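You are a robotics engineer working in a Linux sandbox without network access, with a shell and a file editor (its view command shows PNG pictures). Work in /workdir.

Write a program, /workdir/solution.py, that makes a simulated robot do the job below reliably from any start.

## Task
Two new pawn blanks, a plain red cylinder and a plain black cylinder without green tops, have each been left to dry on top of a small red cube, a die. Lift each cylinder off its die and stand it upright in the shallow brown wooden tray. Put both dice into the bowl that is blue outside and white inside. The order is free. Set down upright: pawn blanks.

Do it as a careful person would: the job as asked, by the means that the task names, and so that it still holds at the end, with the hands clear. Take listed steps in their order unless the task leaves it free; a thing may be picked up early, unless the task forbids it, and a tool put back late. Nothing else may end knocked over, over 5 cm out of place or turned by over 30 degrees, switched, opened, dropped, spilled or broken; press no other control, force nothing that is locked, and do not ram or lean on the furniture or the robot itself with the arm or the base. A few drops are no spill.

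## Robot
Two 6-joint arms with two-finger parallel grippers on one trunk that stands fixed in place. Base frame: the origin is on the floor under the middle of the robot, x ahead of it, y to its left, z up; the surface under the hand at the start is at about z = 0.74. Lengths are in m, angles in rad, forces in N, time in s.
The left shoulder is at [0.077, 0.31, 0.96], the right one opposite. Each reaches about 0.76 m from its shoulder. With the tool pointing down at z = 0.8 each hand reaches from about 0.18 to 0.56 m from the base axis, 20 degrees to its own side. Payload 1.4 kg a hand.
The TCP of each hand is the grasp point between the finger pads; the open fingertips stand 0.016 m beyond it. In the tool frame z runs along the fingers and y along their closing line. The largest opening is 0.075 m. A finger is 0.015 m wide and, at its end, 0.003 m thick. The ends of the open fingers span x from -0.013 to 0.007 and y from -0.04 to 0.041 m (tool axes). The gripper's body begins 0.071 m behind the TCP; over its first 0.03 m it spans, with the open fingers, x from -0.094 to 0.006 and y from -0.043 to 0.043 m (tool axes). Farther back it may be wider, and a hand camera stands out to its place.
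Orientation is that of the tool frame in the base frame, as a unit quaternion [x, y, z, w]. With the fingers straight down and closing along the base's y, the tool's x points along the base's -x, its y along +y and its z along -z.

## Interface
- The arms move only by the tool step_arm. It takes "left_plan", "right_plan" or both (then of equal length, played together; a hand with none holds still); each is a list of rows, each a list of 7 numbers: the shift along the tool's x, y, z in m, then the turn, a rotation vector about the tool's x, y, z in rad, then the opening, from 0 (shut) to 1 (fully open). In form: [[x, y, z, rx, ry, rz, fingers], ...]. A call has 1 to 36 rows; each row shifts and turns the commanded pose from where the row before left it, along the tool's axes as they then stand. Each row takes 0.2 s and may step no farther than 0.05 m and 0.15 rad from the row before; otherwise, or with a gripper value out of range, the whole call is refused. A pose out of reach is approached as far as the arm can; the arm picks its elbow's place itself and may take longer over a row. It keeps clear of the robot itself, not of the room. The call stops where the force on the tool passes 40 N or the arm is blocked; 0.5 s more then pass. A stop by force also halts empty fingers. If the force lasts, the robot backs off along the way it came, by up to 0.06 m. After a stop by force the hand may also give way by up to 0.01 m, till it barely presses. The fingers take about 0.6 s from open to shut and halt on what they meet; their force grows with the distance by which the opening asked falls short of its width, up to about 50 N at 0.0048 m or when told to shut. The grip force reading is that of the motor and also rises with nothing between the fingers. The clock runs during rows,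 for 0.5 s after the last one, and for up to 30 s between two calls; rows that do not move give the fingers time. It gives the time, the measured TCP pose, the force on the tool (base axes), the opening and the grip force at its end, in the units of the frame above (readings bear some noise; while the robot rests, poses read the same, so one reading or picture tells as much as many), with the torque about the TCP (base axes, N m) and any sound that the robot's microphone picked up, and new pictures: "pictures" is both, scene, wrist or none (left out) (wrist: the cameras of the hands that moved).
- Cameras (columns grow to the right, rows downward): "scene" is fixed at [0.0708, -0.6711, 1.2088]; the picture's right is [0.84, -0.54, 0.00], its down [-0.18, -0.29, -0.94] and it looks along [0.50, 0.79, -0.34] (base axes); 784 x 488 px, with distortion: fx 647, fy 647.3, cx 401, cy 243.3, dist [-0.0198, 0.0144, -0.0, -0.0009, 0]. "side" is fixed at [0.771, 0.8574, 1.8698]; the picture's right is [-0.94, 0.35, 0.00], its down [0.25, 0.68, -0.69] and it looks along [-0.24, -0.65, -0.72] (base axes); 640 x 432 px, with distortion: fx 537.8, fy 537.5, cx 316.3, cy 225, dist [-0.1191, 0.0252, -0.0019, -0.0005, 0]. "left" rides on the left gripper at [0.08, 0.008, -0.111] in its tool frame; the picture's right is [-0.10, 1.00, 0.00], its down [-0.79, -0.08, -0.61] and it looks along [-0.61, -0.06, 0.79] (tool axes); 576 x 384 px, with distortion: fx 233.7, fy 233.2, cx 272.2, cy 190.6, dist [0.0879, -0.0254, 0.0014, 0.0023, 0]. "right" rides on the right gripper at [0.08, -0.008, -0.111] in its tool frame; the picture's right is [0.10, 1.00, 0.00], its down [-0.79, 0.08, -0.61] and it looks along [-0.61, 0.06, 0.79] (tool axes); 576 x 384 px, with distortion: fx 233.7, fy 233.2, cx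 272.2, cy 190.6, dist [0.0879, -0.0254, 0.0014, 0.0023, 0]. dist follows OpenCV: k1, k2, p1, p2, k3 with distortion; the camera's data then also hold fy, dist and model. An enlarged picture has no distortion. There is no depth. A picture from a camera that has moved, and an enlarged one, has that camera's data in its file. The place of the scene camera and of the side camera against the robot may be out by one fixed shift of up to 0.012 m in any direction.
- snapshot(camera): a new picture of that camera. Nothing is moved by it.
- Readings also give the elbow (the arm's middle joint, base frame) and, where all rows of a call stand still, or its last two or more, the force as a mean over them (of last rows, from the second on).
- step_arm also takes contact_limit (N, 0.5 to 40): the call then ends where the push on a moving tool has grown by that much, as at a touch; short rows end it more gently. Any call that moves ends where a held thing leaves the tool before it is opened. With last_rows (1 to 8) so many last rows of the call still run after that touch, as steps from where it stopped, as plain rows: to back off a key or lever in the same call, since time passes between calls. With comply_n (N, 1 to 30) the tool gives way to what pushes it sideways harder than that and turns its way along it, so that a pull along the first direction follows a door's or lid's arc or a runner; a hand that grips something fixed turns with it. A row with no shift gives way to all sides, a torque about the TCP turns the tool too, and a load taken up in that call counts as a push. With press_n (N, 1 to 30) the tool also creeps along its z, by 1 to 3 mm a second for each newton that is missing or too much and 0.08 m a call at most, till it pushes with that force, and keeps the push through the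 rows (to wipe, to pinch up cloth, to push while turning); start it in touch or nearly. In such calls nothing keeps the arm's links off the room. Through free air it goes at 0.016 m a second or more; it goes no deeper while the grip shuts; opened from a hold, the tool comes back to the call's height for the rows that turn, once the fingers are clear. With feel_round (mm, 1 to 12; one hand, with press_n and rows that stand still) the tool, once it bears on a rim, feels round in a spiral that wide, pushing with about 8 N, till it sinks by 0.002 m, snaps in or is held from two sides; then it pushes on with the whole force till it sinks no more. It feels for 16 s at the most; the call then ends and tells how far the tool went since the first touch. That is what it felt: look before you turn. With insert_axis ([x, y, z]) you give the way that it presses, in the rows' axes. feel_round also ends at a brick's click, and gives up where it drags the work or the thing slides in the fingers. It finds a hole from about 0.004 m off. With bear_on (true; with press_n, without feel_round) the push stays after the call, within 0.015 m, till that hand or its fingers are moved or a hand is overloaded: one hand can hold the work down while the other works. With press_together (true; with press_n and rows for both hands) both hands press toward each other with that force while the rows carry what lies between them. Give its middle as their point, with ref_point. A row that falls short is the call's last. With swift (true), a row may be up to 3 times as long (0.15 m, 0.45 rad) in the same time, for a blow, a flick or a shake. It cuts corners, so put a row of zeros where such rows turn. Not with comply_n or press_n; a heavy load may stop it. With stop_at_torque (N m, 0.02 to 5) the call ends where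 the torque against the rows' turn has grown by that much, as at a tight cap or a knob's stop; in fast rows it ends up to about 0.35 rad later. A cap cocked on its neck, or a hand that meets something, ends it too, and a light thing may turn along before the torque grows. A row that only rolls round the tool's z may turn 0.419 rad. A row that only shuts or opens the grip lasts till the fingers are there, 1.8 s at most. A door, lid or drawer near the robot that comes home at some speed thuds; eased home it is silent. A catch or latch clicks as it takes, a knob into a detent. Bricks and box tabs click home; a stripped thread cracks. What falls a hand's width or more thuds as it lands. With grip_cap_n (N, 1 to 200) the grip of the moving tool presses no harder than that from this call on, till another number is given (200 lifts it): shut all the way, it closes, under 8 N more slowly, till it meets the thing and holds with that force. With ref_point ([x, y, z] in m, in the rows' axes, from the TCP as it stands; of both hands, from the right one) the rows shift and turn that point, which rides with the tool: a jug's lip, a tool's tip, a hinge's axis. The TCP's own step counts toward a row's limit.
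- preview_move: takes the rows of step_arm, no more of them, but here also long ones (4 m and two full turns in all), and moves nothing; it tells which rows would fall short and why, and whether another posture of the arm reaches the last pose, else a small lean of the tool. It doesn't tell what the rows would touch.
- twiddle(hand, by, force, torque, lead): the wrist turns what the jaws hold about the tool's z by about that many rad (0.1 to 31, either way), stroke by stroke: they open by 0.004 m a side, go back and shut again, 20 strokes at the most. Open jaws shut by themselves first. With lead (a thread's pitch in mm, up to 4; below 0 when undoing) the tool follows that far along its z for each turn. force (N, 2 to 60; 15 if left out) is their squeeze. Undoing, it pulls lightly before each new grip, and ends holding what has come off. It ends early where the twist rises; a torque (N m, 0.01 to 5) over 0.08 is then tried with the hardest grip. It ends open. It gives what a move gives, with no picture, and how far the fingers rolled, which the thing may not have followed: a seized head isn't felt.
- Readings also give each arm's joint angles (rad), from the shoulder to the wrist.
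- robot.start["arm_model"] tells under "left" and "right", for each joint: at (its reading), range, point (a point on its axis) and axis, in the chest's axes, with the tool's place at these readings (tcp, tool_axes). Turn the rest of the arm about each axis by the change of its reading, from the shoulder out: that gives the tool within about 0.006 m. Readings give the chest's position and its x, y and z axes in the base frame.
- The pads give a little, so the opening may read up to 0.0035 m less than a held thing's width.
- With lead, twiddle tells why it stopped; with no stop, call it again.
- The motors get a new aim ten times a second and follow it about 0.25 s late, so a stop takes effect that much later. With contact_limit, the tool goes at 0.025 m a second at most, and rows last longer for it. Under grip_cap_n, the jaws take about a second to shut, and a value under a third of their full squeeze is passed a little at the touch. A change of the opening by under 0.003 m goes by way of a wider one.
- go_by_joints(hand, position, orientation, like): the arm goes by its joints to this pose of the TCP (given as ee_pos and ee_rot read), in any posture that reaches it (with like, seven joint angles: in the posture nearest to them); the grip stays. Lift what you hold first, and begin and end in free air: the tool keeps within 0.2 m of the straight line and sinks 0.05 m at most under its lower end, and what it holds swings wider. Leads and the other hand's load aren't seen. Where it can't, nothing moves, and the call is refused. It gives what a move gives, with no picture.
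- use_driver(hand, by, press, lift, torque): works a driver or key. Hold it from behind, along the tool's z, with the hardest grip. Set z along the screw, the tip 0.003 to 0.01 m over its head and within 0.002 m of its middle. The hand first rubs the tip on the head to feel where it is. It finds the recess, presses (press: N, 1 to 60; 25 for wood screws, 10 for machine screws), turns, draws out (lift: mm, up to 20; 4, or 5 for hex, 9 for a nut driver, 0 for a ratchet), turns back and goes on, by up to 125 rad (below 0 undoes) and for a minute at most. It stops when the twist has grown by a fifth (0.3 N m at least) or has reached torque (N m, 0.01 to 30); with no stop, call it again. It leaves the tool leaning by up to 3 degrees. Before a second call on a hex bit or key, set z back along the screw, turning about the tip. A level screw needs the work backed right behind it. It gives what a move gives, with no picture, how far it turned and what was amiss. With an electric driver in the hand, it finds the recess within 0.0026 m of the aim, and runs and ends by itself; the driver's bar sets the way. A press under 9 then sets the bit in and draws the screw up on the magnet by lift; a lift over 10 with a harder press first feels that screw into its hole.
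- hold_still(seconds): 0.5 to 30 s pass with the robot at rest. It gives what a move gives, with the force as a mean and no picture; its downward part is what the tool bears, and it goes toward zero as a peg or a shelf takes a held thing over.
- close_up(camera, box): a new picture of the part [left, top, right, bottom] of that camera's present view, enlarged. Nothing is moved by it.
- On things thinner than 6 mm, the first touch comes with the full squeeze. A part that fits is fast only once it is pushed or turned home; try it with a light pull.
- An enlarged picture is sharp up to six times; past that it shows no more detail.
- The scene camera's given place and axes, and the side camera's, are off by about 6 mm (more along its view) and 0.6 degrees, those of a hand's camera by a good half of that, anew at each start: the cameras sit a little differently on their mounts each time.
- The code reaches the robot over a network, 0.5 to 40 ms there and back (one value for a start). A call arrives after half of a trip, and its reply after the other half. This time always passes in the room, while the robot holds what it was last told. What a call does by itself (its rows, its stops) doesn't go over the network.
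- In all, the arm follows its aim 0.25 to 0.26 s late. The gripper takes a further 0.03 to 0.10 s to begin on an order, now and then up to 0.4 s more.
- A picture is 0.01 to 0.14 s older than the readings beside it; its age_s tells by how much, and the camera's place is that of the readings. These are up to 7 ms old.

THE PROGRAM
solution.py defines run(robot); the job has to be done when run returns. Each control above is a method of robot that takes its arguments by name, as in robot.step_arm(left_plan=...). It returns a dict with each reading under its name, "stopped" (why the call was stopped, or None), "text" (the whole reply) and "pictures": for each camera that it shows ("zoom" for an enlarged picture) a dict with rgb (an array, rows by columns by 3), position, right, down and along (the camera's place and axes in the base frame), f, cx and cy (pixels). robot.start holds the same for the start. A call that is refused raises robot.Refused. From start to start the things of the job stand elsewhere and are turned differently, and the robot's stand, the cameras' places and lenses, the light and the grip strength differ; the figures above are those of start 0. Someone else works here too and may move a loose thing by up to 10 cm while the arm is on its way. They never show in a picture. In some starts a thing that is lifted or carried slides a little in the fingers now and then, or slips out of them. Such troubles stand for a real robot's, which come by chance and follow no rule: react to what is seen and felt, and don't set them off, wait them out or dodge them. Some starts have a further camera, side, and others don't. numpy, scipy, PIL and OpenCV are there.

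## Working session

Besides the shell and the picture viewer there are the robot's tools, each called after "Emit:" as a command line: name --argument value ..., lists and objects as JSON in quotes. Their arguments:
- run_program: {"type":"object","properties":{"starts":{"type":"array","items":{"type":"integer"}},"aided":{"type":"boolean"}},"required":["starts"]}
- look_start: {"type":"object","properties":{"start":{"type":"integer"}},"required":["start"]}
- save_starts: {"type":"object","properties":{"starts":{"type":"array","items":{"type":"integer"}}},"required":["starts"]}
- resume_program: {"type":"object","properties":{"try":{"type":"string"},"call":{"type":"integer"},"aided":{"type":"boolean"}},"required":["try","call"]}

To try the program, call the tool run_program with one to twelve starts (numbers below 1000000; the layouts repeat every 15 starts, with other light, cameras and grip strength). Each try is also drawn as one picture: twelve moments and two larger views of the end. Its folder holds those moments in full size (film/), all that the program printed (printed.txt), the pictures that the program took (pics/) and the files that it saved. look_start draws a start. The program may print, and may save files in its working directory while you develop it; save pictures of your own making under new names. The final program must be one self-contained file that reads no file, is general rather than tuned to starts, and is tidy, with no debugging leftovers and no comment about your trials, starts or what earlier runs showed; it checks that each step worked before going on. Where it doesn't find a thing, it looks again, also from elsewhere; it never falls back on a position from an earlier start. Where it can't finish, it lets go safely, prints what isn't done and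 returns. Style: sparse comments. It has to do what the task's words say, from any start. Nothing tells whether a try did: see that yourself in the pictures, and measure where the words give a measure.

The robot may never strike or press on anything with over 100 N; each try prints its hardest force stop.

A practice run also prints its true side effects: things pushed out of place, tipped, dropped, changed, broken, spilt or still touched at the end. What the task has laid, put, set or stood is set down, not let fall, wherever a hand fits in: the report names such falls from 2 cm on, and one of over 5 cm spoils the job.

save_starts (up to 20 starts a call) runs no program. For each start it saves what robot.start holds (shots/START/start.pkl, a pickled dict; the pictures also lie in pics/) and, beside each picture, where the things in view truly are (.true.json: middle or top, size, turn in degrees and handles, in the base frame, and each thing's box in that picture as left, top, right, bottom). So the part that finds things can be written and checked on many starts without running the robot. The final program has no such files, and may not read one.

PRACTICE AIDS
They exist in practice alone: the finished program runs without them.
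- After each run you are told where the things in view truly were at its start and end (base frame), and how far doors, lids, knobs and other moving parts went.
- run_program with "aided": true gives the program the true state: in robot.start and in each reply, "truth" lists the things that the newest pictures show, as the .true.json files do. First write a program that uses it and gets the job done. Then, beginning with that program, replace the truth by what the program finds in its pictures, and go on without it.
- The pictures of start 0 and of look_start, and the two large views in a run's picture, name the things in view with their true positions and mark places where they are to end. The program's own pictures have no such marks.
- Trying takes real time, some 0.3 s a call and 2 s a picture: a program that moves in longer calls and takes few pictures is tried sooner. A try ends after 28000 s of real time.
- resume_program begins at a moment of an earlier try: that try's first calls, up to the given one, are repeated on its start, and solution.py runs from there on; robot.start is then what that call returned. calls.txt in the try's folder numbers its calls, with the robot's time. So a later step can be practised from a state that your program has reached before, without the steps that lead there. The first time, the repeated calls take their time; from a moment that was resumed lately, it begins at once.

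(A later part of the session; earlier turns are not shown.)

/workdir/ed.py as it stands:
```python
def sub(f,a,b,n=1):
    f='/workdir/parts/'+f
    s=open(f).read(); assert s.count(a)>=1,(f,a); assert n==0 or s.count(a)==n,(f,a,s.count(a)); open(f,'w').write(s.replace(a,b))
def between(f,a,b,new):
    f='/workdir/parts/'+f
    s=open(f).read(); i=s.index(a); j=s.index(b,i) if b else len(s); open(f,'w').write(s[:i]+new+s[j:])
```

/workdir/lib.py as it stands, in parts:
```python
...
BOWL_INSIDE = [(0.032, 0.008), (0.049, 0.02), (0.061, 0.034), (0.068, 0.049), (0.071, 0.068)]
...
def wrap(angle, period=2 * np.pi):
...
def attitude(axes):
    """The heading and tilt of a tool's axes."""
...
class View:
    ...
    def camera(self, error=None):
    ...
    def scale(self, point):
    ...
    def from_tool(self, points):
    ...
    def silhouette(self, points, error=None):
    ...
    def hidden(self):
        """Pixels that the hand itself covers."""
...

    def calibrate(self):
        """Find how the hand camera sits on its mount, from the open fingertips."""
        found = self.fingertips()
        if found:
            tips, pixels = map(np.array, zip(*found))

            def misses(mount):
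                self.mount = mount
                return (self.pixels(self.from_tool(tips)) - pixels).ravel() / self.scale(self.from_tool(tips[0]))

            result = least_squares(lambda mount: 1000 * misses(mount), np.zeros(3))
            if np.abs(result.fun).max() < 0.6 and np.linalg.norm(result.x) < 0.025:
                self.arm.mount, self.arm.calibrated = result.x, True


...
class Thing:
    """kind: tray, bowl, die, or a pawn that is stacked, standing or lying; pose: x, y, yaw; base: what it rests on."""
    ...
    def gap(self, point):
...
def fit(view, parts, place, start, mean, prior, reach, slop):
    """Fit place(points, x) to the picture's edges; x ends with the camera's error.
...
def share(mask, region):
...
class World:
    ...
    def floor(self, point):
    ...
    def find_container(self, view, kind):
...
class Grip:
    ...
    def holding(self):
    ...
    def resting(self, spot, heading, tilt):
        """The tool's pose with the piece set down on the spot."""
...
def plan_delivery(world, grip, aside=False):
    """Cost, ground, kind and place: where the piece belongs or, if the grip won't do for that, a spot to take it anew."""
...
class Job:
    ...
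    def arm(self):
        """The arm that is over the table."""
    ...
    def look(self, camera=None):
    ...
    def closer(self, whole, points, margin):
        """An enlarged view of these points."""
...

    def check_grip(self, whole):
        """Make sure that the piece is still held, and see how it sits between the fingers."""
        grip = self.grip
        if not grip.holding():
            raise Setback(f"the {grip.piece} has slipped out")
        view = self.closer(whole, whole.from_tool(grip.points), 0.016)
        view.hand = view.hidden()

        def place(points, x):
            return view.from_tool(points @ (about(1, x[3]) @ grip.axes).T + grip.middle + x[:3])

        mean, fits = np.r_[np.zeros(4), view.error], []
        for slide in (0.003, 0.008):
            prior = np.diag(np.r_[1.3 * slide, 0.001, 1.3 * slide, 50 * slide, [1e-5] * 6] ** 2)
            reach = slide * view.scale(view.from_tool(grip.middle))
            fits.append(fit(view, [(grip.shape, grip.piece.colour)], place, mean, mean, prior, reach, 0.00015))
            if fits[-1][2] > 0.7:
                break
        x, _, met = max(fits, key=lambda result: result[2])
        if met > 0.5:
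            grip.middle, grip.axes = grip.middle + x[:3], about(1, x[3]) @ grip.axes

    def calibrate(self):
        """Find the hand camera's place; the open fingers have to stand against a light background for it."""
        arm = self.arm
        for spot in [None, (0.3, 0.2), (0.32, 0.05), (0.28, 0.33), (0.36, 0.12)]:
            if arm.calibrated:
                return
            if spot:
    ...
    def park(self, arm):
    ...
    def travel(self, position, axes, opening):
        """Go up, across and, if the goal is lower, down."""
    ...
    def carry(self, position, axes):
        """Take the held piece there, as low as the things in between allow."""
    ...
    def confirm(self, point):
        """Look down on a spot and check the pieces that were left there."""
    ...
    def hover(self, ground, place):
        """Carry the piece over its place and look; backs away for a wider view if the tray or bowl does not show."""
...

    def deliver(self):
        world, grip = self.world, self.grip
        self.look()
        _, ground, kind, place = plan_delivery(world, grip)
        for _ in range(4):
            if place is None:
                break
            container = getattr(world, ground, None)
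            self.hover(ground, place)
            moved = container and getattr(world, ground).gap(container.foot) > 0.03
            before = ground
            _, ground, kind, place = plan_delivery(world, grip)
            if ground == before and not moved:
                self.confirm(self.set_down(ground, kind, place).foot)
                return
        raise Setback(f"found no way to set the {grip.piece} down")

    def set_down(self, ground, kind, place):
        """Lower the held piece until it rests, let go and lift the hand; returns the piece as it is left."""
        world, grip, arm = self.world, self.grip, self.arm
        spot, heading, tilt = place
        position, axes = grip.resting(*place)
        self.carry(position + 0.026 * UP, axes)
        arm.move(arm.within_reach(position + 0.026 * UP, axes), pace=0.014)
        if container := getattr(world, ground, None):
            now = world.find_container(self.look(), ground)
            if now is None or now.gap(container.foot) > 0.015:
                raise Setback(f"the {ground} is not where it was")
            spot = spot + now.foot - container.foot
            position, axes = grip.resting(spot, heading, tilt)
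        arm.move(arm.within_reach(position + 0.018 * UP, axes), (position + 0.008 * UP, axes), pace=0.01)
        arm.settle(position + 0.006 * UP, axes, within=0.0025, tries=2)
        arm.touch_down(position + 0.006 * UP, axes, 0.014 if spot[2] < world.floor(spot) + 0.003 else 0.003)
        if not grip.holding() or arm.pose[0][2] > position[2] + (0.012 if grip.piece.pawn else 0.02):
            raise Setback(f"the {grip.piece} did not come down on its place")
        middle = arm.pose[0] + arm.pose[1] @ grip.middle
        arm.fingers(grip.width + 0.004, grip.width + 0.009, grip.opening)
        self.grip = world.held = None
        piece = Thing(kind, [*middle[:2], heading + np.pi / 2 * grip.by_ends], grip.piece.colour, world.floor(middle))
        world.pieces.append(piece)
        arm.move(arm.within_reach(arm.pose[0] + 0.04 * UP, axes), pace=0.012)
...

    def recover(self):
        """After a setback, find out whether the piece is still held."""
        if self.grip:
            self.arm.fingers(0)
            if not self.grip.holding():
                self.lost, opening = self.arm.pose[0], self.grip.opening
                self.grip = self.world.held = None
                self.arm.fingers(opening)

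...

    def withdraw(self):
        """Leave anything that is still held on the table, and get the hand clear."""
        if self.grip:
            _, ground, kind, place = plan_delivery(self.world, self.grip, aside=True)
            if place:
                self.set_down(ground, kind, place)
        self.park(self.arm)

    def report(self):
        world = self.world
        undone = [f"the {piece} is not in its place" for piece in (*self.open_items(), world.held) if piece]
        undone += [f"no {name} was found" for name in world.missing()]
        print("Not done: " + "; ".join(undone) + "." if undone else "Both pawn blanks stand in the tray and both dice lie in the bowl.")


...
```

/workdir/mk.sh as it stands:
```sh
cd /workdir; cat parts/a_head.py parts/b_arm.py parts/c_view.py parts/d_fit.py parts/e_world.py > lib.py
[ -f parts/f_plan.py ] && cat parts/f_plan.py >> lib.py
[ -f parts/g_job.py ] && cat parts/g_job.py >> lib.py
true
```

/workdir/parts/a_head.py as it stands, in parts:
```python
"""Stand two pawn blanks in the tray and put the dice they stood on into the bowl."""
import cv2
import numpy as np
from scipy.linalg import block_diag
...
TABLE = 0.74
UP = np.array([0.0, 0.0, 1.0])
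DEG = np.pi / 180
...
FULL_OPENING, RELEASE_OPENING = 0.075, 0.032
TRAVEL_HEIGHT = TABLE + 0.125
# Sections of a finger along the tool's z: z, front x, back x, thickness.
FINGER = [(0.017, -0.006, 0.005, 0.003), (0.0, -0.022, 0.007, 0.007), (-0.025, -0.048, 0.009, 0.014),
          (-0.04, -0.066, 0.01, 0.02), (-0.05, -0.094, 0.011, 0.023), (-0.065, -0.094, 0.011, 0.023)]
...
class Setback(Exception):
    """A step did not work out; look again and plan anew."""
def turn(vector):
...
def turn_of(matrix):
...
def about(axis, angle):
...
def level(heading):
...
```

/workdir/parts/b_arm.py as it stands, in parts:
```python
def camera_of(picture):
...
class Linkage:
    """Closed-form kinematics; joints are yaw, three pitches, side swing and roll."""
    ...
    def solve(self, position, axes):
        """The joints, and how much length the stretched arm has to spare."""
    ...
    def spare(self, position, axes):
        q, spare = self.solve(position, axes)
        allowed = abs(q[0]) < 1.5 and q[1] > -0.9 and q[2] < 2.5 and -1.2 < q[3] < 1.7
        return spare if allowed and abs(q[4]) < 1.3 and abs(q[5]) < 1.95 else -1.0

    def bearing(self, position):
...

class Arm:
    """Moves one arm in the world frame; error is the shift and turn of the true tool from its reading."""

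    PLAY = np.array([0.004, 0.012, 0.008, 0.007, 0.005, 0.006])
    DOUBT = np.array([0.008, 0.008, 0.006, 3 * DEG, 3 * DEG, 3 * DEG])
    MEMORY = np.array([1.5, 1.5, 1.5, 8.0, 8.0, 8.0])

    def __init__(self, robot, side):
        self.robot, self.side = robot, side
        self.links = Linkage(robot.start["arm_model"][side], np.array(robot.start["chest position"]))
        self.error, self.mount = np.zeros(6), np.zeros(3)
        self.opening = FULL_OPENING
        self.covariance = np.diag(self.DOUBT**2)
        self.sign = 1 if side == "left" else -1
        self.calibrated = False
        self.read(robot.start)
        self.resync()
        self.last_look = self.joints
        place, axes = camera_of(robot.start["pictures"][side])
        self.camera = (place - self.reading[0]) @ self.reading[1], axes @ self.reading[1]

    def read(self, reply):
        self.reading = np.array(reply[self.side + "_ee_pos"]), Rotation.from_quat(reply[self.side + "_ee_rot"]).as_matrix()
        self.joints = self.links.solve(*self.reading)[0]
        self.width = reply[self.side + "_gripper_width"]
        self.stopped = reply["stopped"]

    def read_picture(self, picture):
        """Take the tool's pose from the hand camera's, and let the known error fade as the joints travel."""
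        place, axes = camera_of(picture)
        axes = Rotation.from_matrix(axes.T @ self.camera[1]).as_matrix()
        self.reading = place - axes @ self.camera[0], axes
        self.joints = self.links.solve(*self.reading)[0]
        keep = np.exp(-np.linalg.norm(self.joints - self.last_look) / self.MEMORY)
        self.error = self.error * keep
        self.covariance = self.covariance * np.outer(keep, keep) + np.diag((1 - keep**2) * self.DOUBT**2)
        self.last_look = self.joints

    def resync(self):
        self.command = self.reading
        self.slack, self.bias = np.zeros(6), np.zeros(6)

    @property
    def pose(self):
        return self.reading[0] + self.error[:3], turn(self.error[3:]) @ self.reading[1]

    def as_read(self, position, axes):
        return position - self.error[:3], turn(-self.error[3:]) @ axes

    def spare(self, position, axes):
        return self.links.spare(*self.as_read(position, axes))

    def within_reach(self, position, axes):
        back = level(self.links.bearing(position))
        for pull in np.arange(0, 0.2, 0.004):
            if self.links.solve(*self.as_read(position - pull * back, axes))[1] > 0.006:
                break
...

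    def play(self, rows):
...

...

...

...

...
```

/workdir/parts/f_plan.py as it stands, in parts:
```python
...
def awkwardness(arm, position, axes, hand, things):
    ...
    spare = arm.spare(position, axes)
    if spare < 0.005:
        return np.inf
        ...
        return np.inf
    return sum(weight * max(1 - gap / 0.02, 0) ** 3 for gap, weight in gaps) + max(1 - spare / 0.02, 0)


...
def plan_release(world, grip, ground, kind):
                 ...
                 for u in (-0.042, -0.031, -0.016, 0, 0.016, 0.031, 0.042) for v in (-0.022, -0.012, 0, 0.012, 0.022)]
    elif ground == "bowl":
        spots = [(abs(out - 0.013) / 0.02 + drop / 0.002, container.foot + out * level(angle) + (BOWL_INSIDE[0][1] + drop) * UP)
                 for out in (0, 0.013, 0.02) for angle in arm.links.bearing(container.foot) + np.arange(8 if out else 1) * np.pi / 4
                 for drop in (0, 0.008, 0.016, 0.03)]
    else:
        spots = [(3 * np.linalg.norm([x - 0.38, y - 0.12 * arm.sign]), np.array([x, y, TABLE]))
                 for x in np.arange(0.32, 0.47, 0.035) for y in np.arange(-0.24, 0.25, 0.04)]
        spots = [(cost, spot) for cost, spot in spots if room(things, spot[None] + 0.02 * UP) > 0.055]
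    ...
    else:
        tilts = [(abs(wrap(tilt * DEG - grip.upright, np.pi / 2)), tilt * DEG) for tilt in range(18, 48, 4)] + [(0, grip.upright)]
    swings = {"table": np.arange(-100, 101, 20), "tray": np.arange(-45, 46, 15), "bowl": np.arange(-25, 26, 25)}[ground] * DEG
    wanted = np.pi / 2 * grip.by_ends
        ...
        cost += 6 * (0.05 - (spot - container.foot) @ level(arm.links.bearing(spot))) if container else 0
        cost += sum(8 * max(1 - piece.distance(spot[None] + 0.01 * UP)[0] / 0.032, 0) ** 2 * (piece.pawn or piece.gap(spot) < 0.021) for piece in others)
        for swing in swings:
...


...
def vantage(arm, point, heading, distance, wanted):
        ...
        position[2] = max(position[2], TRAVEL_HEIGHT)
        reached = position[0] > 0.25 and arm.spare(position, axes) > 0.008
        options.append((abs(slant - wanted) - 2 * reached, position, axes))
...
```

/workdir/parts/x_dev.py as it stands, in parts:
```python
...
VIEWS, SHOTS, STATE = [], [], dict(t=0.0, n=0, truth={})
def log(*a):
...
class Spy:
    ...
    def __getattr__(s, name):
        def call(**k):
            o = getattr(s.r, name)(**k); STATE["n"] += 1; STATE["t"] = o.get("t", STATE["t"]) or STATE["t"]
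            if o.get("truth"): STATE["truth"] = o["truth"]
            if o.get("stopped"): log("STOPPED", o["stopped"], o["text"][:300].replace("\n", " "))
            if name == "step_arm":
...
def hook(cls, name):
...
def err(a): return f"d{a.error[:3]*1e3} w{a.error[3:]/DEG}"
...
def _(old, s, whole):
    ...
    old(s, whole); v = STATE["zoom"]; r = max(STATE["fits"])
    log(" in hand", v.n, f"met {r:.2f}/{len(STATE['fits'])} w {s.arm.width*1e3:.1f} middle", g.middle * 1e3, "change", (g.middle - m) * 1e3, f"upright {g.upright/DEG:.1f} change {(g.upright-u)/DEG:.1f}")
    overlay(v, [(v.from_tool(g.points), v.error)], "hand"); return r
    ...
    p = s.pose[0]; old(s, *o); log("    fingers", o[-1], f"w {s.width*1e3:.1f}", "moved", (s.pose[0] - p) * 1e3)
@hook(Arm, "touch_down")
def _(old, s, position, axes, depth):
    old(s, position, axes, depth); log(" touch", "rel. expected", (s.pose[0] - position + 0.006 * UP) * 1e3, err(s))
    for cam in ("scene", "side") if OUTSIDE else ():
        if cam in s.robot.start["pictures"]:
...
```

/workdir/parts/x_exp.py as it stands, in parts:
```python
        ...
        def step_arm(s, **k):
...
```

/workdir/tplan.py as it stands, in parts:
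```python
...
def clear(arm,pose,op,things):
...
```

```bash
cd /workdir && cp -r parts parts_old2 && python3 - <<'E'
from ed import *
between('b_arm.py','class Arm:',None,'''class Arm:
    """Moves one arm in the world frame; error is the shift and turn of the true tool from its reading."""

    PLAY = np.array([0.003, 0.0125, 0.008, 0.0065, 0.004, 0.004])
    DOUBT = np.array([0.008, 0.008, 0.006, 3 * DEG, 3 * DEG, 3 * DEG])
    MEMORY = np.array([1.5, 1.5, 1.5, 8.0, 8.0, 8.0])

    def __init__(self, robot, side):
        self.robot, self.side = robot, side
        self.sign = 1 if side == "left" else -1
        model, chest = robot.start["arm_model"][side], np.array(robot.start["chest position"])
        self.links = Linkage(model, chest)
        self.command = position, axes = model["tcp"] + chest, Rotation.from_matrix(np.transpose(model["tool_axes"])).as_matrix()
        self.senses = np.array([-self.sign, 1, 1, 1, -self.sign, -self.sign])
        self.zero = self.links.solve(position, axes)[0] - self.senses * np.delete(model["at"], 2)
        place, frame = camera_of(robot.start["pictures"][side])
        self.camera = (place - position) @ axes, frame @ axes
        self.error, self.covariance = np.zeros(6), np.diag(self.DOUBT**2)
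        self.mount, self.calibrated = np.zeros(3), False
        self.opening = FULL_OPENING
        self.read(robot.start)
        self.last_look = self.joints

    def read(self, reply):
        self.angles, self.width = reply[self.side + "_joint angles"], reply[self.side + "_gripper_width"]
        self.joints = self.zero + self.senses * np.delete(self.angles, 2)
        self.reading = self.links.pose(self.joints)

    def read_picture(self, picture):
        """Take the tool's pose from the hand camera's, and let the known error fade as the joints travel."""
        place, axes = camera_of(picture)
        axes = Rotation.from_matrix(axes.T @ self.camera[1]).as_matrix()
        self.reading = place - axes @ self.camera[0], axes
        keep = np.exp(-np.linalg.norm(self.joints - self.last_look) / self.MEMORY)
        self.error = self.error * keep
        self.covariance = self.covariance * np.outer(keep, keep) + np.diag((1 - keep**2) * self.DOUBT**2)
        self.last_look = self.joints

    @property
    def pose(self):
        return self.reading[0] + self.error[:3], turn(self.error[3:]) @ self.reading[1]

    def as_read(self, position, axes):
        return position - self.error[:3], turn(-self.error[3:]) @ axes

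    def spare(self, position, axes):
        return self.links.spare(*self.as_read(position, axes))

    def within_reach(self, position, axes):
        """The pose, drawn in where the arm is too short and tilted on where the wrist cannot bend so far."""
        back = level(self.links.bearing(position))
        for _ in range(100):
            joints, spare = self.links.solve(*self.as_read(position, axes))
            if joints[3] > WRIST_LIMIT + 0.02:
                axes = axes @ about(1, -0.02)
            elif spare < LEAST_SPARE:
                position = position - 0.002 * back
            else:
                break
        return position, axes

    def anchor(self):
        """Command the very pose that the arm is in: it stops pushing, and rows count from a known pose again."""
        self.command = position, axes = self.reading
        with suppress(self.robot.Refused):
            self.read(self.robot.go_by_joints(hand=self.side, position=position.tolist(), like=list(self.angles),
                                              orientation=Rotation.from_matrix(axes).as_quat().tolist()))

    def play(self, rows, **options):
        for first in range(0, len(rows), 36):
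            plan = [[*map(float, row[:6]), float(row[6] / FULL_OPENING)] for row in rows[first:first + 36]]
            try:
                reply = self.robot.step_arm(**{self.side + "_plan": plan}, **options)
                self.read(reply)
                trouble = reply["stopped"] or "out of reach" in reply["text"] and "out of reach"
            except self.robot.Refused as refusal:
                trouble = str(refusal)
            if trouble:
                self.anchor()
                raise Setback(f"the {self.side} arm stopped short ({trouble})")

    def move(self, *poses, pace=0.03, opening=None):
        """Straight lines through the poses; the last is overshot by what joint friction will hold back."""
        self.opening = opening or self.opening
        *poses, goal = [self.as_read(*pose) for pose in poses]
        joints, aim = self.joints, self.links.solve(*goal)[0]
        for pose in poses:
            passed = self.links.solve(*pose)[0]
            joints = np.clip(joints, passed - self.PLAY, passed + self.PLAY)
        poses.append(self.links.pose(aim + self.PLAY * np.sign(aim - joints) * (np.abs(aim - joints) > 0.0015)))
        rows = []
        for position, axes in poses:
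            here, now = self.command
            shift, spin = position - here, turn_of(now.T @ axes)
            count = int(max(np.linalg.norm(shift) / pace, np.linalg.norm(spin) / min(0.14, 5 * pace))) + 1
            for _ in range(count):
                rows.append([*(now.T @ shift / count), *(spin / count), self.opening])
                now = now @ turn(spin / count)
            self.command = position, axes
        self.play(rows)
        if np.linalg.norm(self.reading[0] - goal[0]) > 0.022:
            self.anchor()
            raise Setback(f"the {self.side} arm is held back")

    def settle(self, position, axes, within=0.0013, tries=4):
        for _ in range(tries):
            if np.linalg.norm(self.pose[0] - position) < within:
                break
            self.move((position, axes), pace=0.008)

    def touch_down(self, seconds=1.6):
        """Sink until the hand or its load bears on something, then stop pressing."""
        self.play([[0] * 6 + [self.opening]] * round(seconds / 0.2), press_n=1, insert_axis=(-UP @ self.command[1]).tolist())
        self.anchor()

    def fingers(self, *openings):
        self.opening = openings[-1]
        self.play([[0] * 6 + [opening] for opening in openings])
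''')
sub('b_arm.py','-1.2 < q[3] < 1.7','-1.2 < q[3] < WRIST_LIMIT')
sub('a_head.py','import cv2\n','from contextlib import suppress\n\nimport cv2\n')
sub('a_head.py','TRAVEL_HEIGHT = TABLE + 0.125\n','TRAVEL_HEIGHT = TABLE + 0.125\nLEAST_SPARE, WRIST_LIMIT = 0.008, 1.7\n')
E
cat tplan.py; grep -n "opening or\|opening=" parts/*.py | head -20
```

```text
import pickle,json,glob,time,numpy as np
from lib import *
from types import SimpleNamespace as NS
d=pickle.load(open('shots/0/start.pkl','rb'));arms=[Arm(NS(start=d),s) for s in('left','right')]
def world(s):
    T={}
    for k in (s,s+15,s+30):
        for f in glob.glob(f'shots/{k}/pics/*.true.json'):
            for t in json.load(open(f))['things']: T[(t['name'],'top' in t,round(t.get('centre',t.get('top'))[1],2))]=t
    W=World();T=list(T.values())
    t=[x for x in T if 'top' in x and x['name']=='piece tray'][0];W.tray=Thing('tray',[*t['top'][:2],t['yaw']*DEG])
    t=[x for x in T if x['name']=='bowl'][0];W.bowl=Thing('bowl',[*t['centre'][:2],0])
    for t,c in zip(sorted([x for x in T if x['name']=='pawn blank'],key=lambda x:-x['centre'][1]),('red','black')):W.pieces.append(Thing('stacked',[*t['centre'][:2],0],c))
    return W
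def clear(arm,pose,op,things):
    return room(things,pose[0]+HAND[op]@pose[1].T)*1e3
if __name__=='__main__':
  for s in range(15):
    W=world(s);o=f'{s:2d}';t0=time.time();A=list(arms)
    for _ in range(4):
        p=sorted([p for p in W.pieces if not W.in_place(p)],key=lambda p:(not p.pawn,p.gap(A[0].links.base)))[0]
        c,(a,h,t,op)=plan_grasp(W,A,p)
        if a is not A[0]:A.reverse()
        pose=grasp_pose(p,h,t);g=Grip(a,p,*pose);W.pieces.remove(p);c1=clear(a,pose,op,W.things)
        if p.kind=='stacked':W.pieces.append(Thing('die',p.pose))
        c2,ground,kind,pl=plan_delivery(W,g)
        if pl is None: o+=f" | {p.kind} {a.side} NONE";continue
        sp,h2,t2=pl
        o+=f' | {a.side[0]} {(h-a.links.bearing(p.foot))/DEG:3.0f} {t/DEG:2.0f} {c1:2.0f}{"n" if op<.04 else " "}>{ground[0]} {(h2-a.links.bearing(sp))/DEG:3.0f} {t2/DEG:2.0f} {clear(a,g.resting(sp,h2,t2),.032,[W.tray,W.bowl]):2.0f} d{(sp[2]-W.floor(sp))*1e3:2.0f}'
        W.pieces.append(Thing(kind,[*sp[:2],0],p.colour,W.floor(sp)))
    print(o,f'{time.time()-t0:.1f}s')
parts/b_arm.py:134:    def move(self, *poses, pace=0.03, opening=None):
parts/b_arm.py:136:        self.opening = opening or self.opening
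parts/g_job.py:98:        arm.move(*path[1:], arm.within_reach(position, axes), pace=0.035, opening=None if self.grip else opening)
parts/x_aided1.py:25:        A.move((np.array([.3,sg*.46,1.0]),tool_axes(sg*.3,0.05)),pace=.045,opening=.075)
parts/x_aided1.py:28:        A.move((np.array([.39,sg*.06,1.03]),tool_axes(-sg*.15,12*DEG)),pace=.04,opening=.075);shot(A,'survey')
parts/x_aided1.py:43:        A.move((p+[0,0,.12],Rp),(p+[0,0,.05],Rp),opening=.05);say(A,'hover',p+[0,0,.05]);shot(A,'cyl_hover',c-[0,0,.008],2.5)
parts/x_aided1.py:67:        A.move((p+[0,0,.13]-.03*level(h),Rp),(p+[0,0,.045],Rp),opening=.05);say(A,'hover',p+[0,0,.045]);shot(A,'die_hover',c,3)
```

```bash
cd /workdir && python3 - <<'E'
from ed import *
sub('f_plan.py','    if spare < 0.005:','    if spare < LEAST_SPARE:')
sub('f_plan.py','+ max(1 - spare / 0.02, 0)','+ 1.5 * max(1 - spare / 0.025, 0)')
sub('f_plan.py','arm.spare(position, axes) > 0.008','arm.spare(position, axes) > LEAST_SPARE')
between('f_plan.py','    elif ground == "bowl":\n        spots','    else:\n        spots = [(3 *','''    elif ground == "bowl":
        # Dice go to either side of the middle, and a finger may brush one that lies there already.
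        frame, things = about(2, arm.links.bearing(container.foot)), [thing for thing in things if not thing.small]
        spots = [(drop / 0.0025 + (drop > 0.017) * 3 + 0.8 * (v == 0), container.foot + frame @ (u, v, BOWL_INSIDE[0][1] + drop))
                 for u in np.arange(-0.02, 0.016, 0.005) for v in (-0.013, 0, 0.013) for drop in (0, 0.005, 0.01, 0.015, 0.022, 0.03)]
''')
sub('f_plan.py','for tilt in range(18, 48, 4)]','for tilt in range(18, 50, 3)]')
sub('f_plan.py','"bowl": np.arange(-25, 26, 25)','"bowl": np.arange(-20, 21, 20)')
E
sh mk.sh; python3 tplan.py
```

```text
 0 | l   0 30 47 >t  15 30 15 d 0 | r   0 36 91 >t   0 36 19 d 0 | r -28 30 82 >b   0 30 17 d 0 | r -43 30 56 >b   0 21 11 d 0 1.2s
 1 | l   0 30 59 >t   0 30 17 d 0 | l   0 30 19 >t -15 30 18 d 0 | l  32 30 56 >b   0 30 17 d 0 | r -38 30 30 >b   0 18 14 d 0 1.3s
 2 | l   0 30 66 >t -15 30 15 d 0 | l   0 30 96 >t  30 30 16 d 0 | r  39 30 46 >b   0 30 17 d 0 | r -38 30 103 >b   0 18 14 d 0 1.8s
 3 | l   0 36 100 >t   0 36 16 d 0 | l   0 30 45 >t  15 30 18 d 0 | r -43 30 107 >b   0 30 17 d 0 | r -28 30 44 >b   0 18 14 d 0 1.9s
 4 | l  15 30 20 >t   0 30 15 d 0 | l   0 30 53 >t -15 30 15 d 0 | r -40 30 24 >b   0 39 14 d 0 | r -25 30 59 >b   0 30 11 d10 2.0s
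 5 | l   0 30 48 >t   0 30 17 d 0 | l   0 30 41 >t  15 30 18 d 0 | r -43 30 57 >b   0 30 17 d 0 | r -28 30 47 >b   0 18 14 d 0 1.2s
 6 | l   0 48 109 >t   0 51 15 d 0 | l   0 48 75 >t   0 51  8 d 0 | r -44 33 108 >b   0 39 13 d 0 | r -31 30 62 >b   0 33 11 d15 6.5s
 7 | l   0 30 17 >t -15 30 15 d 0 | r   0 30 100 >t   0 30 20 d 0 | r -32 30 105 >b   0 30 17 d 0 | r -48 30 22 >b   0 18 14 d 0 1.3s
 8 | l   0 33 104 >t   0 33 18 d 0 | l   0 45 73 >t   0 48 16 d 0 | r  43 30 46 >b   0 30 17 d 0 | r -34 30 48 >b   0 18 14 d 0 3.6s
 9 | l   0 30 60 >t   0 30 17 d 0 | l   0 39 86 >t  15 39 19 d 0 | r  37 39 23 >b   0 48  9 d15 | r -36 30 83 >b   0 48 12 d15 2.8s
10 | l   0 30 43 >t -15 30 17 d 0 | l  30 36 17 >t -30 36 15 d 0 | l  22 30 44 >b   0 30 17 d 0 | l  39 36 17 >b   0 18 14 d 0 1.9s
11 | l   0 36 107 >t   0 36 16 d 0 | l   0 36 19 >t -15 36 15 d 0 | l  38 30 95 >b   0 39 14 d 0 | r -32 33 19 >b   0 18 17 d 0 2.0s
12 | l   0 36 87 >t   0 36 18 d 0 | l   0 42 85 >t -30 45 13 d 0 | r -44 33 95 >b   0 39 13 d 0 | r -31 30 68 >b   0 33 11 d15 5.0s
13 | l   0 30 103 >t  15 30 17 d 0 | l   0 42 77 >t  15 42 15 d 0 | r  43 30 46 >b   0 33 17 d 0 | r -34 30 72 >b   0 24  8 d 0 3.0s
14 | l   0 30 27 >t -15 30 17 d 0 | r   0 33 31 >t -15 33 16 d 0 | r -28 30 33 >b   0 30 17 d 0 | r -43 30 33 >b   0 18 14 d 0 1.1s
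```

```bash
cd /workdir && python3 - <<'E'
from ed import *
sub('f_plan.py','+ 0.8 * (v == 0)','+ 2.5 * (v == 0)')
sub('f_plan.py','for v in (-0.013, 0, 0.013)','for v in (-0.011, 0, 0.011)')
E
sh mk.sh; python3 tplan.py | cut -d'|' -f1,4,5
```

```text
 0 | r -28 30 82 >b -20 27 11 d 0 | r -43 30 56 >b  20 27 11 d 0 1.5s
 1 | l  32 30 56 >b -20 27 11 d 0 | r -38 30 30 >b  20 30 11 d 0 1.1s
 2 | r  39 30 46 >b  20 27 11 d 0 | r -38 30 103 >b -20 27 11 d 0 1.7s
 3 | r -43 30 107 >b   0 18 11 d 0 | r -28 30 44 >b   0 18 11 d 0 1.9s
 4 | r -40 30 24 >b -20 36 10 d 0 | r -25 30 59 >b  20 36 10 d 0 1.7s
 5 | r -43 30 57 >b  20 27 11 d 0 | r -28 30 47 >b -20 27 11 d 0 1.1s
 6 | r -44 33 108 >b -20 42  9 d 0 | r -31 30 62 >b  20 42  9 d 0 6.3s
 7 | r -32 30 105 >b -20 27 11 d 0 | r -48 30 22 >b  20 27 11 d 0 1.2s
 8 | r  43 30 46 >b  20 27 11 d 0 | r -34 30 48 >b -20 27 11 d 0 3.4s
 9 | r  37 39 23 >b   0 48  9 d15 | r -36 30 83 >b   0 48 12 d15 2.8s
10 | l  22 30 44 >b  20 27 11 d 0 | l  39 36 17 >b   0 24 11 d 0 2.1s
11 | r  42 30 21 >b   0 18 11 d 0 | r -32 33 19 >b   0 18 11 d 0 2.1s
12 | r -44 33 95 >b -20 42  9 d 0 | r -31 30 68 >b  20 42  9 d 0 5.0s
13 | r  43 30 46 >b  20 36 10 d 0 | r -34 30 72 >b -20 36 10 d 0 3.1s
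14 | r -28 30 33 >b   0 18 11 d 0 | r -43 30 33 >b   0 18 11 d 0 1.4s
```

```bash
cd /workdir && python3 - <<'E'
from ed import *
sub('f_plan.py','+ 2.5 * (v == 0)','+ 1.0 * (v == 0)')
sub('f_plan.py','piece.gap(spot) < 0.021','piece.gap(spot) < 0.018')
E
sh mk.sh; python3 tplan.py | cut -d'|' -f1,4,5
```

```text
 0 | r -28 30 82 >b   0 30 17 d 0 | r -43 30 56 >b   0 21 14 d 0 1.5s
 1 | l  32 30 56 >b   0 30 17 d 0 | r -38 30 30 >b   0 18 11 d 0 1.3s
 2 | r  39 30 46 >b   0 30 17 d 0 | r -38 30 103 >b   0 21 14 d 0 1.8s
 3 | r -43 30 107 >b   0 30 17 d 0 | r -28 30 44 >b   0 18 16 d 0 1.9s
 4 | r -40 30 24 >b   0 39 14 d 0 | r -25 30 59 >b   0 30  9 d 0 1.7s
 5 | r -43 30 57 >b   0 30 17 d 0 | r -28 30 47 >b   0 21 14 d 0 1.1s
 6 | r -44 33 108 >b   0 39 13 d 0 | r -31 30 62 >b   0 33  7 d 0 6.4s
 7 | r -32 30 105 >b   0 30 17 d 0 | r -48 30 22 >b   0 21 14 d 0 1.3s
 8 | r  43 30 46 >b   0 30 17 d 0 | r -34 30 48 >b   0 18 16 d 0 3.5s
 9 | r  37 39 23 >b   0 48  9 d15 | r -36 30 83 >b   0 48 12 d15 2.6s
10 | l  22 30 44 >b   0 30 17 d 0 | l  39 36 17 >b   0 21 15 d 0 1.9s
11 | l  38 30 95 >b   0 39 14 d 0 | r -32 33 19 >b   0 18 17 d 0 1.9s
12 | r -44 33 95 >b   0 39 13 d 0 | r -31 30 68 >b   0 33  7 d 0 4.9s
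13 | r  43 30 46 >b   0 33 17 d 0 | r -34 30 72 >b   0 27  9 d 0 2.8s
14 | r -28 30 33 >b   0 30 17 d 0 | r -43 30 33 >b   0 18 16 d 0 1.3s
```

```bash
cd /workdir && python3 - <<'E'
from ed import *
sub('f_plan.py','piece.gap(spot) < 0.018','piece.gap(spot) < 0.021')
sub('f_plan.py','for v in (-0.011, 0, 0.011)','for v in (-0.012, 0, 0.012)')
sub('f_plan.py','drop / 0.0025 + (drop > 0.017) * 3 + 1.0 * (v == 0)','drop / 0.003 + 3 * (drop > 0.017) + (v == 0)')

between('g_job.py','    def check_grip(','    def calibrate(','''    def check_grip(self, whole):
        """Make sure that the piece is still held, and see how it sits between the fingers."""
        grip = self.grip
        if not grip.holding():
            raise Setback(f"the {grip.piece} has slipped out")
        view = self.closer(whole, whole.from_tool(grip.points), 0.016)
        view.hand = view.hidden()
        own = view.masks["reddish" if grip.piece.colour == "red" else "black"]

        def place(points, x):
            return view.from_tool(points @ (about(1, x[3]) @ grip.axes).T + grip.middle + x[:3])

        def filled(x):
            return share(own, view.silhouette(place(grip.shape, x)) & ~view.hand)

        mean, fits = np.r_[np.zeros(4), view.error], []
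        for slide in (0.003, 0.008):
            prior = np.diag(np.r_[1.3 * slide, 0.001, 1.3 * slide, 40 * slide, [1e-5] * 6] ** 2)
            reach = slide * view.scale(view.from_tool(grip.middle))
            x, _, met = fit(view, [(grip.shape, grip.piece.colour)], place, mean, mean, prior, reach, 0.00015)
            if met > 0.5 + 25 * slide and filled(x) > filled(mean) - 0.08:
                fits.append((met, x))
            if fits or filled(mean) > 0.65:
                break
        for _, x in fits:
            grip.middle, grip.axes = grip.middle + x[:3], about(1, x[3]) @ grip.axes

''')
between('g_job.py','    def deliver(','    def recover(','''    def deliver(self):
        world, grip = self.world, self.grip
        self.look()
        _, ground, kind, place = plan_delivery(world, grip)
        doubted = False
        for _ in range(5):
            if place is None:
                break
            before, container = ground, getattr(world, ground, None)
            self.hover(ground, place)
            _, ground, kind, place = plan_delivery(world, grip)
            if ground != before or container and getattr(world, ground).gap(container.foot) > 0.03:
                doubted = False
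            elif final := self.close_in(ground, place, doubted):
                self.lower(final)
                self.confirm(self.release(kind).foot)
                return
            else:
                doubted = True
                _, ground, kind, place = plan_delivery(world, grip)
        raise Setback(f"found no way to set the {grip.piece} down")

    def close_in(self, ground, place, confirmed):
        """Take a last look from just above the place; returns it as it now is, or None if it needs new thought."""
        world, grip = self.world, self.grip
        (spot, heading, tilt), upright, container = place, grip.upright, getattr(world, ground, None)
        position, axes = grip.resting(*place)
        self.carry(position + 0.026 * UP, axes)
        self.arm.move(self.arm.within_reach(position + 0.026 * UP, axes), pace=0.014)
        view = self.look()
        if container:
            now = world.find_container(view, ground) or confirmed and container
            if not now or now.gap(container.foot) > 0.015:
                return None
            spot = spot + now.foot - container.foot
        slid = grip.piece.pawn and abs(wrap(grip.upright - upright, np.pi)) > 6 * DEG
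        return None if slid else (spot, heading, tilt)

    def lower(self, place):
        """Bring the held piece down until it rests; deep in a far bowl it may have to stay a little above."""
        grip, arm = self.grip, self.arm
        position, axes = grip.resting(*place)
        if place[0][2] > self.world.floor(place[0]) + 0.003:
            arm.move(*[arm.within_reach(position + height * UP, axes) for height in (0.012, 0)], pace=0.01)
            return
        arm.move(*[arm.within_reach(position + height * UP, axes) for height in (0.018, 0.008)], pace=0.01)
        for _ in range(2):
            arm.touch_down()
            if arm.pose[0][2] < position[2] + 0.009:
                break
        if not grip.holding() or arm.pose[0][2] > position[2] + (0.012 if grip.piece.pawn else 0.022):
            raise Setback(f"the {grip.piece} did not come down on its place")

    def release(self, kind):
        """Let go and lift the hand; returns the piece as it is left."""
        world, grip, arm = self.world, self.grip, self.arm
        position, axes = arm.pose
        middle = position + axes @ grip.middle
        piece = Thing(kind, [*middle[:2], attitude(axes)[0] + np.pi / 2 * grip.by_ends], grip.piece.colour, world.floor(middle))
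        world.pieces.append(piece)
        self.grip = world.held = None
        arm.fingers(grip.width + 0.004, grip.width + 0.009, grip.opening)
        arm.move(arm.within_reach(position + 0.04 * UP, axes), pace=0.012)
        return piece

''')
between('g_job.py','    def withdraw(','    def report(','''    def withdraw(self):
        """Leave anything that is still held on the table, and get the hand clear."""
        if self.grip:
            _, _, kind, place = plan_delivery(self.world, self.grip, aside=True)
            with suppress(Setback):
                if place:
                    position, axes = self.grip.resting(*place)
                    self.carry(position + 0.02 * UP, axes)
                    self.arm.move((position + 0.015 * UP, axes), pace=0.014)
                self.arm.touch_down(2 if place else 7)
            self.release(kind or self.grip.piece.kind)
        self.park(self.arm)

''')
sub('g_job.py','"; ".join(undone)','"; ".join(dict.fromkeys(undone))')
sub('g_job.py','f"the {piece} is not in its place"','f"a {piece} is not in its place"')

between('x_dev.py','@hook(Arm, "touch_down")','    for cam in','''@hook(Arm, "anchor")
def _(old, s):
    p, t = s.reading[0], STATE["t"]; old(s); log("    anchor moved", (s.reading[0] - p) * 1e3, f"{STATE['t']-t:.1f}s")
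@hook(Arm, "touch_down")
def _(old, s, *a):
    p = s.pose[0]; old(s, *a); log("    press moved", (s.pose[0] - p) * 1e3, "F", np.array(STATE["last"][s.side + "_wrist_force"]))
@hook(Job, "lower")
def _(old, J, place):
    position = J.grip.resting(*place)[0]; s = J.arm
    old(J, place); log(" touch", "rel. expected", (s.pose[0] - position) * 1e3, err(s))
''')
sub('x_dev.py','''    log(" in hand", v.n, f"met {r:.2f}/{len(STATE['fits'])}''','''    own = v.masks["reddish" if g.piece.colour == "red" else "black"]; here = v.from_tool(g.middle)
    true = [np.array(t["centre"]) for t in (STATE["truth"]["things"] if isinstance(STATE["truth"], dict) and STATE["truth"] else STATE["truth"]) if t["name"] == ("pawn blank" if g.piece.pawn else "dice") and "centre" in t]
    if true: log("  TRUE-EST", (min(true, key=lambda c: np.linalg.norm(c - here)) - here) * 1e3, err(s.arm))
    log(" in hand", v.n, f"fill {share(own, v.silhouette(v.from_tool(g.points)) & ~v.hand):.2f} met {r:.2f}/{len(STATE['fits'])}''')
sub('x_dev.py','''            if o.get("stopped")''','''            if "out of reach" in o.get("text", ""): log("OUT OF REACH", [l for l in o["text"].split("\\n") if "out of reach" in l])
            if o.get("stopped")''')
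sub('x_dev.py','''            o = getattr(s.r, name)(**k); STATE''','''            try: o = getattr(s.r, name)(**k)
            except s.Refused as e: log("REFUSED", name, e); raise
            STATE''')
E
grep -n "truth" parts/x_aided1.py | head -3; sh mk.sh; cat lib.py parts/x_dev.py > solution.py; python3 tplan.py | cut -d'|' -f1,4,5 | sed -n '5p;7p;10p;13p;14p'
```

```text
11:        for n in {t['name'] for t in o['truth']}:
12:            T[n]=[t for t in o['truth'] if t['name']==n]
17:        e=dict(tag=tag,side=A.side,pic=c,read=A.reading,width=A.width,truth=o['truth'],q=A.joints)
 4 | r -40 30 24 >b   0 39 14 d 0 | r -25 30 59 >b   0 30 11 d10 2.0s
 6 | r -44 33 108 >b   0 39 13 d 0 | r -31 30 62 >b   0 33 11 d15 6.5s
 9 | r  37 39 23 >b   0 48  9 d15 | r -36 30 83 >b   0 48 12 d15 2.5s
12 | r -44 33 95 >b   0 39 13 d 0 | r -31 30 68 >b   0 33 11 d15 4.9s
13 | r  43 30 46 >b   0 33 17 d 0 | r -34 30 72 >b   0 24 11 d 5 3.0s
```

Emit:
run_program --starts '[12]' --aided true

```text
start 12: the program ran to its end; ended at 152 s after 160 calls; force stops 0; side effects: none; picture: runs/012_start12/film.png
truly, at the start (base frame, m): pawn blank middle [0.48, 0.1, 0.771], turned -90.0 degrees; piece tray top [0.674, 0.148, 0.745], turned 43.0 degrees; pawn blank middle [0.48, -0.05, 0.771], turned -90.0 degrees; dice middle [0.48, 0.1, 0.748], turned -90.0 degrees; bowl middle [0.658, -0.094, 0.774], turned 27.0 degrees; dice middle [0.48, -0.05, 0.748], turned -90.0 degrees; kitchen scale tare button middle [0.609, -0.36, 0.759], slid to -0.0 (shut 0.0, open 0.002)
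truly, at the end (base frame, m): pawn blank middle [0.705, 0.161, 0.76], turned -76.0 degrees; piece tray top [0.674, 0.148, 0.745], turned 43.0 degrees; pawn blank middle [0.671, 0.127, 0.76], turned -66.0 degrees; dice middle [0.666, -0.092, 0.756], turned -163.0 degrees; bowl middle [0.658, -0.094, 0.774], turned 27.0 degrees; dice middle [0.638, -0.101, 0.756], turned -75.0 degrees; work light switch middle [0.592, -0.49, 0.769], turned to 10.0 degrees (shut -10.0, open 10.0); kitchen scale tare button middle [0.609, -0.36, 0.759], slid to -0.0 (shut 0.0, open 0.002); adapter plug middle [0.67, -0.49, 0.788], turned 90.0 degrees
truly, parts that move: kitchen scale tare button slides from 0 (shut) to 2 (open) mm: -0 at the start, -0 to -0 on the way, -0 at the end; work light switch turns from -10 (shut) to 10 (open) degrees: 10 at the start, 10 to 10 on the way, 10 at the end; clock start key slides from 0 (shut) to 2 (open) mm: -0 at the start, -0 to -0 on the way, -0 at the end; clock minutes key slides from 0 (shut) to 2 (open) mm: -0 at the start, -0 to -0 on the way, -0 at the end; clock clear key slides from 0 (shut) to 2 (open) mm: -0 at the start, -0 to -0 on the way, -0 at the end; clock rocker turns from -6 (shut) to 6 (open) degrees: 6 at the start, 6 to 6 on the way, 6 at the end; clock battery lid turns from 0 (shut) to 110 (open) degrees: -0 at the start, -0 to -0 on the way, -0 at the end; top desk pedestal drawer slides from 0 (shut) to 455 (open) mm: 0 at the start, 0 to 0 on the way, 0 at the end
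Trying again: the die is not where it was.
Both pawn blanks stand in the tray and both dice lie in the bowl.
```

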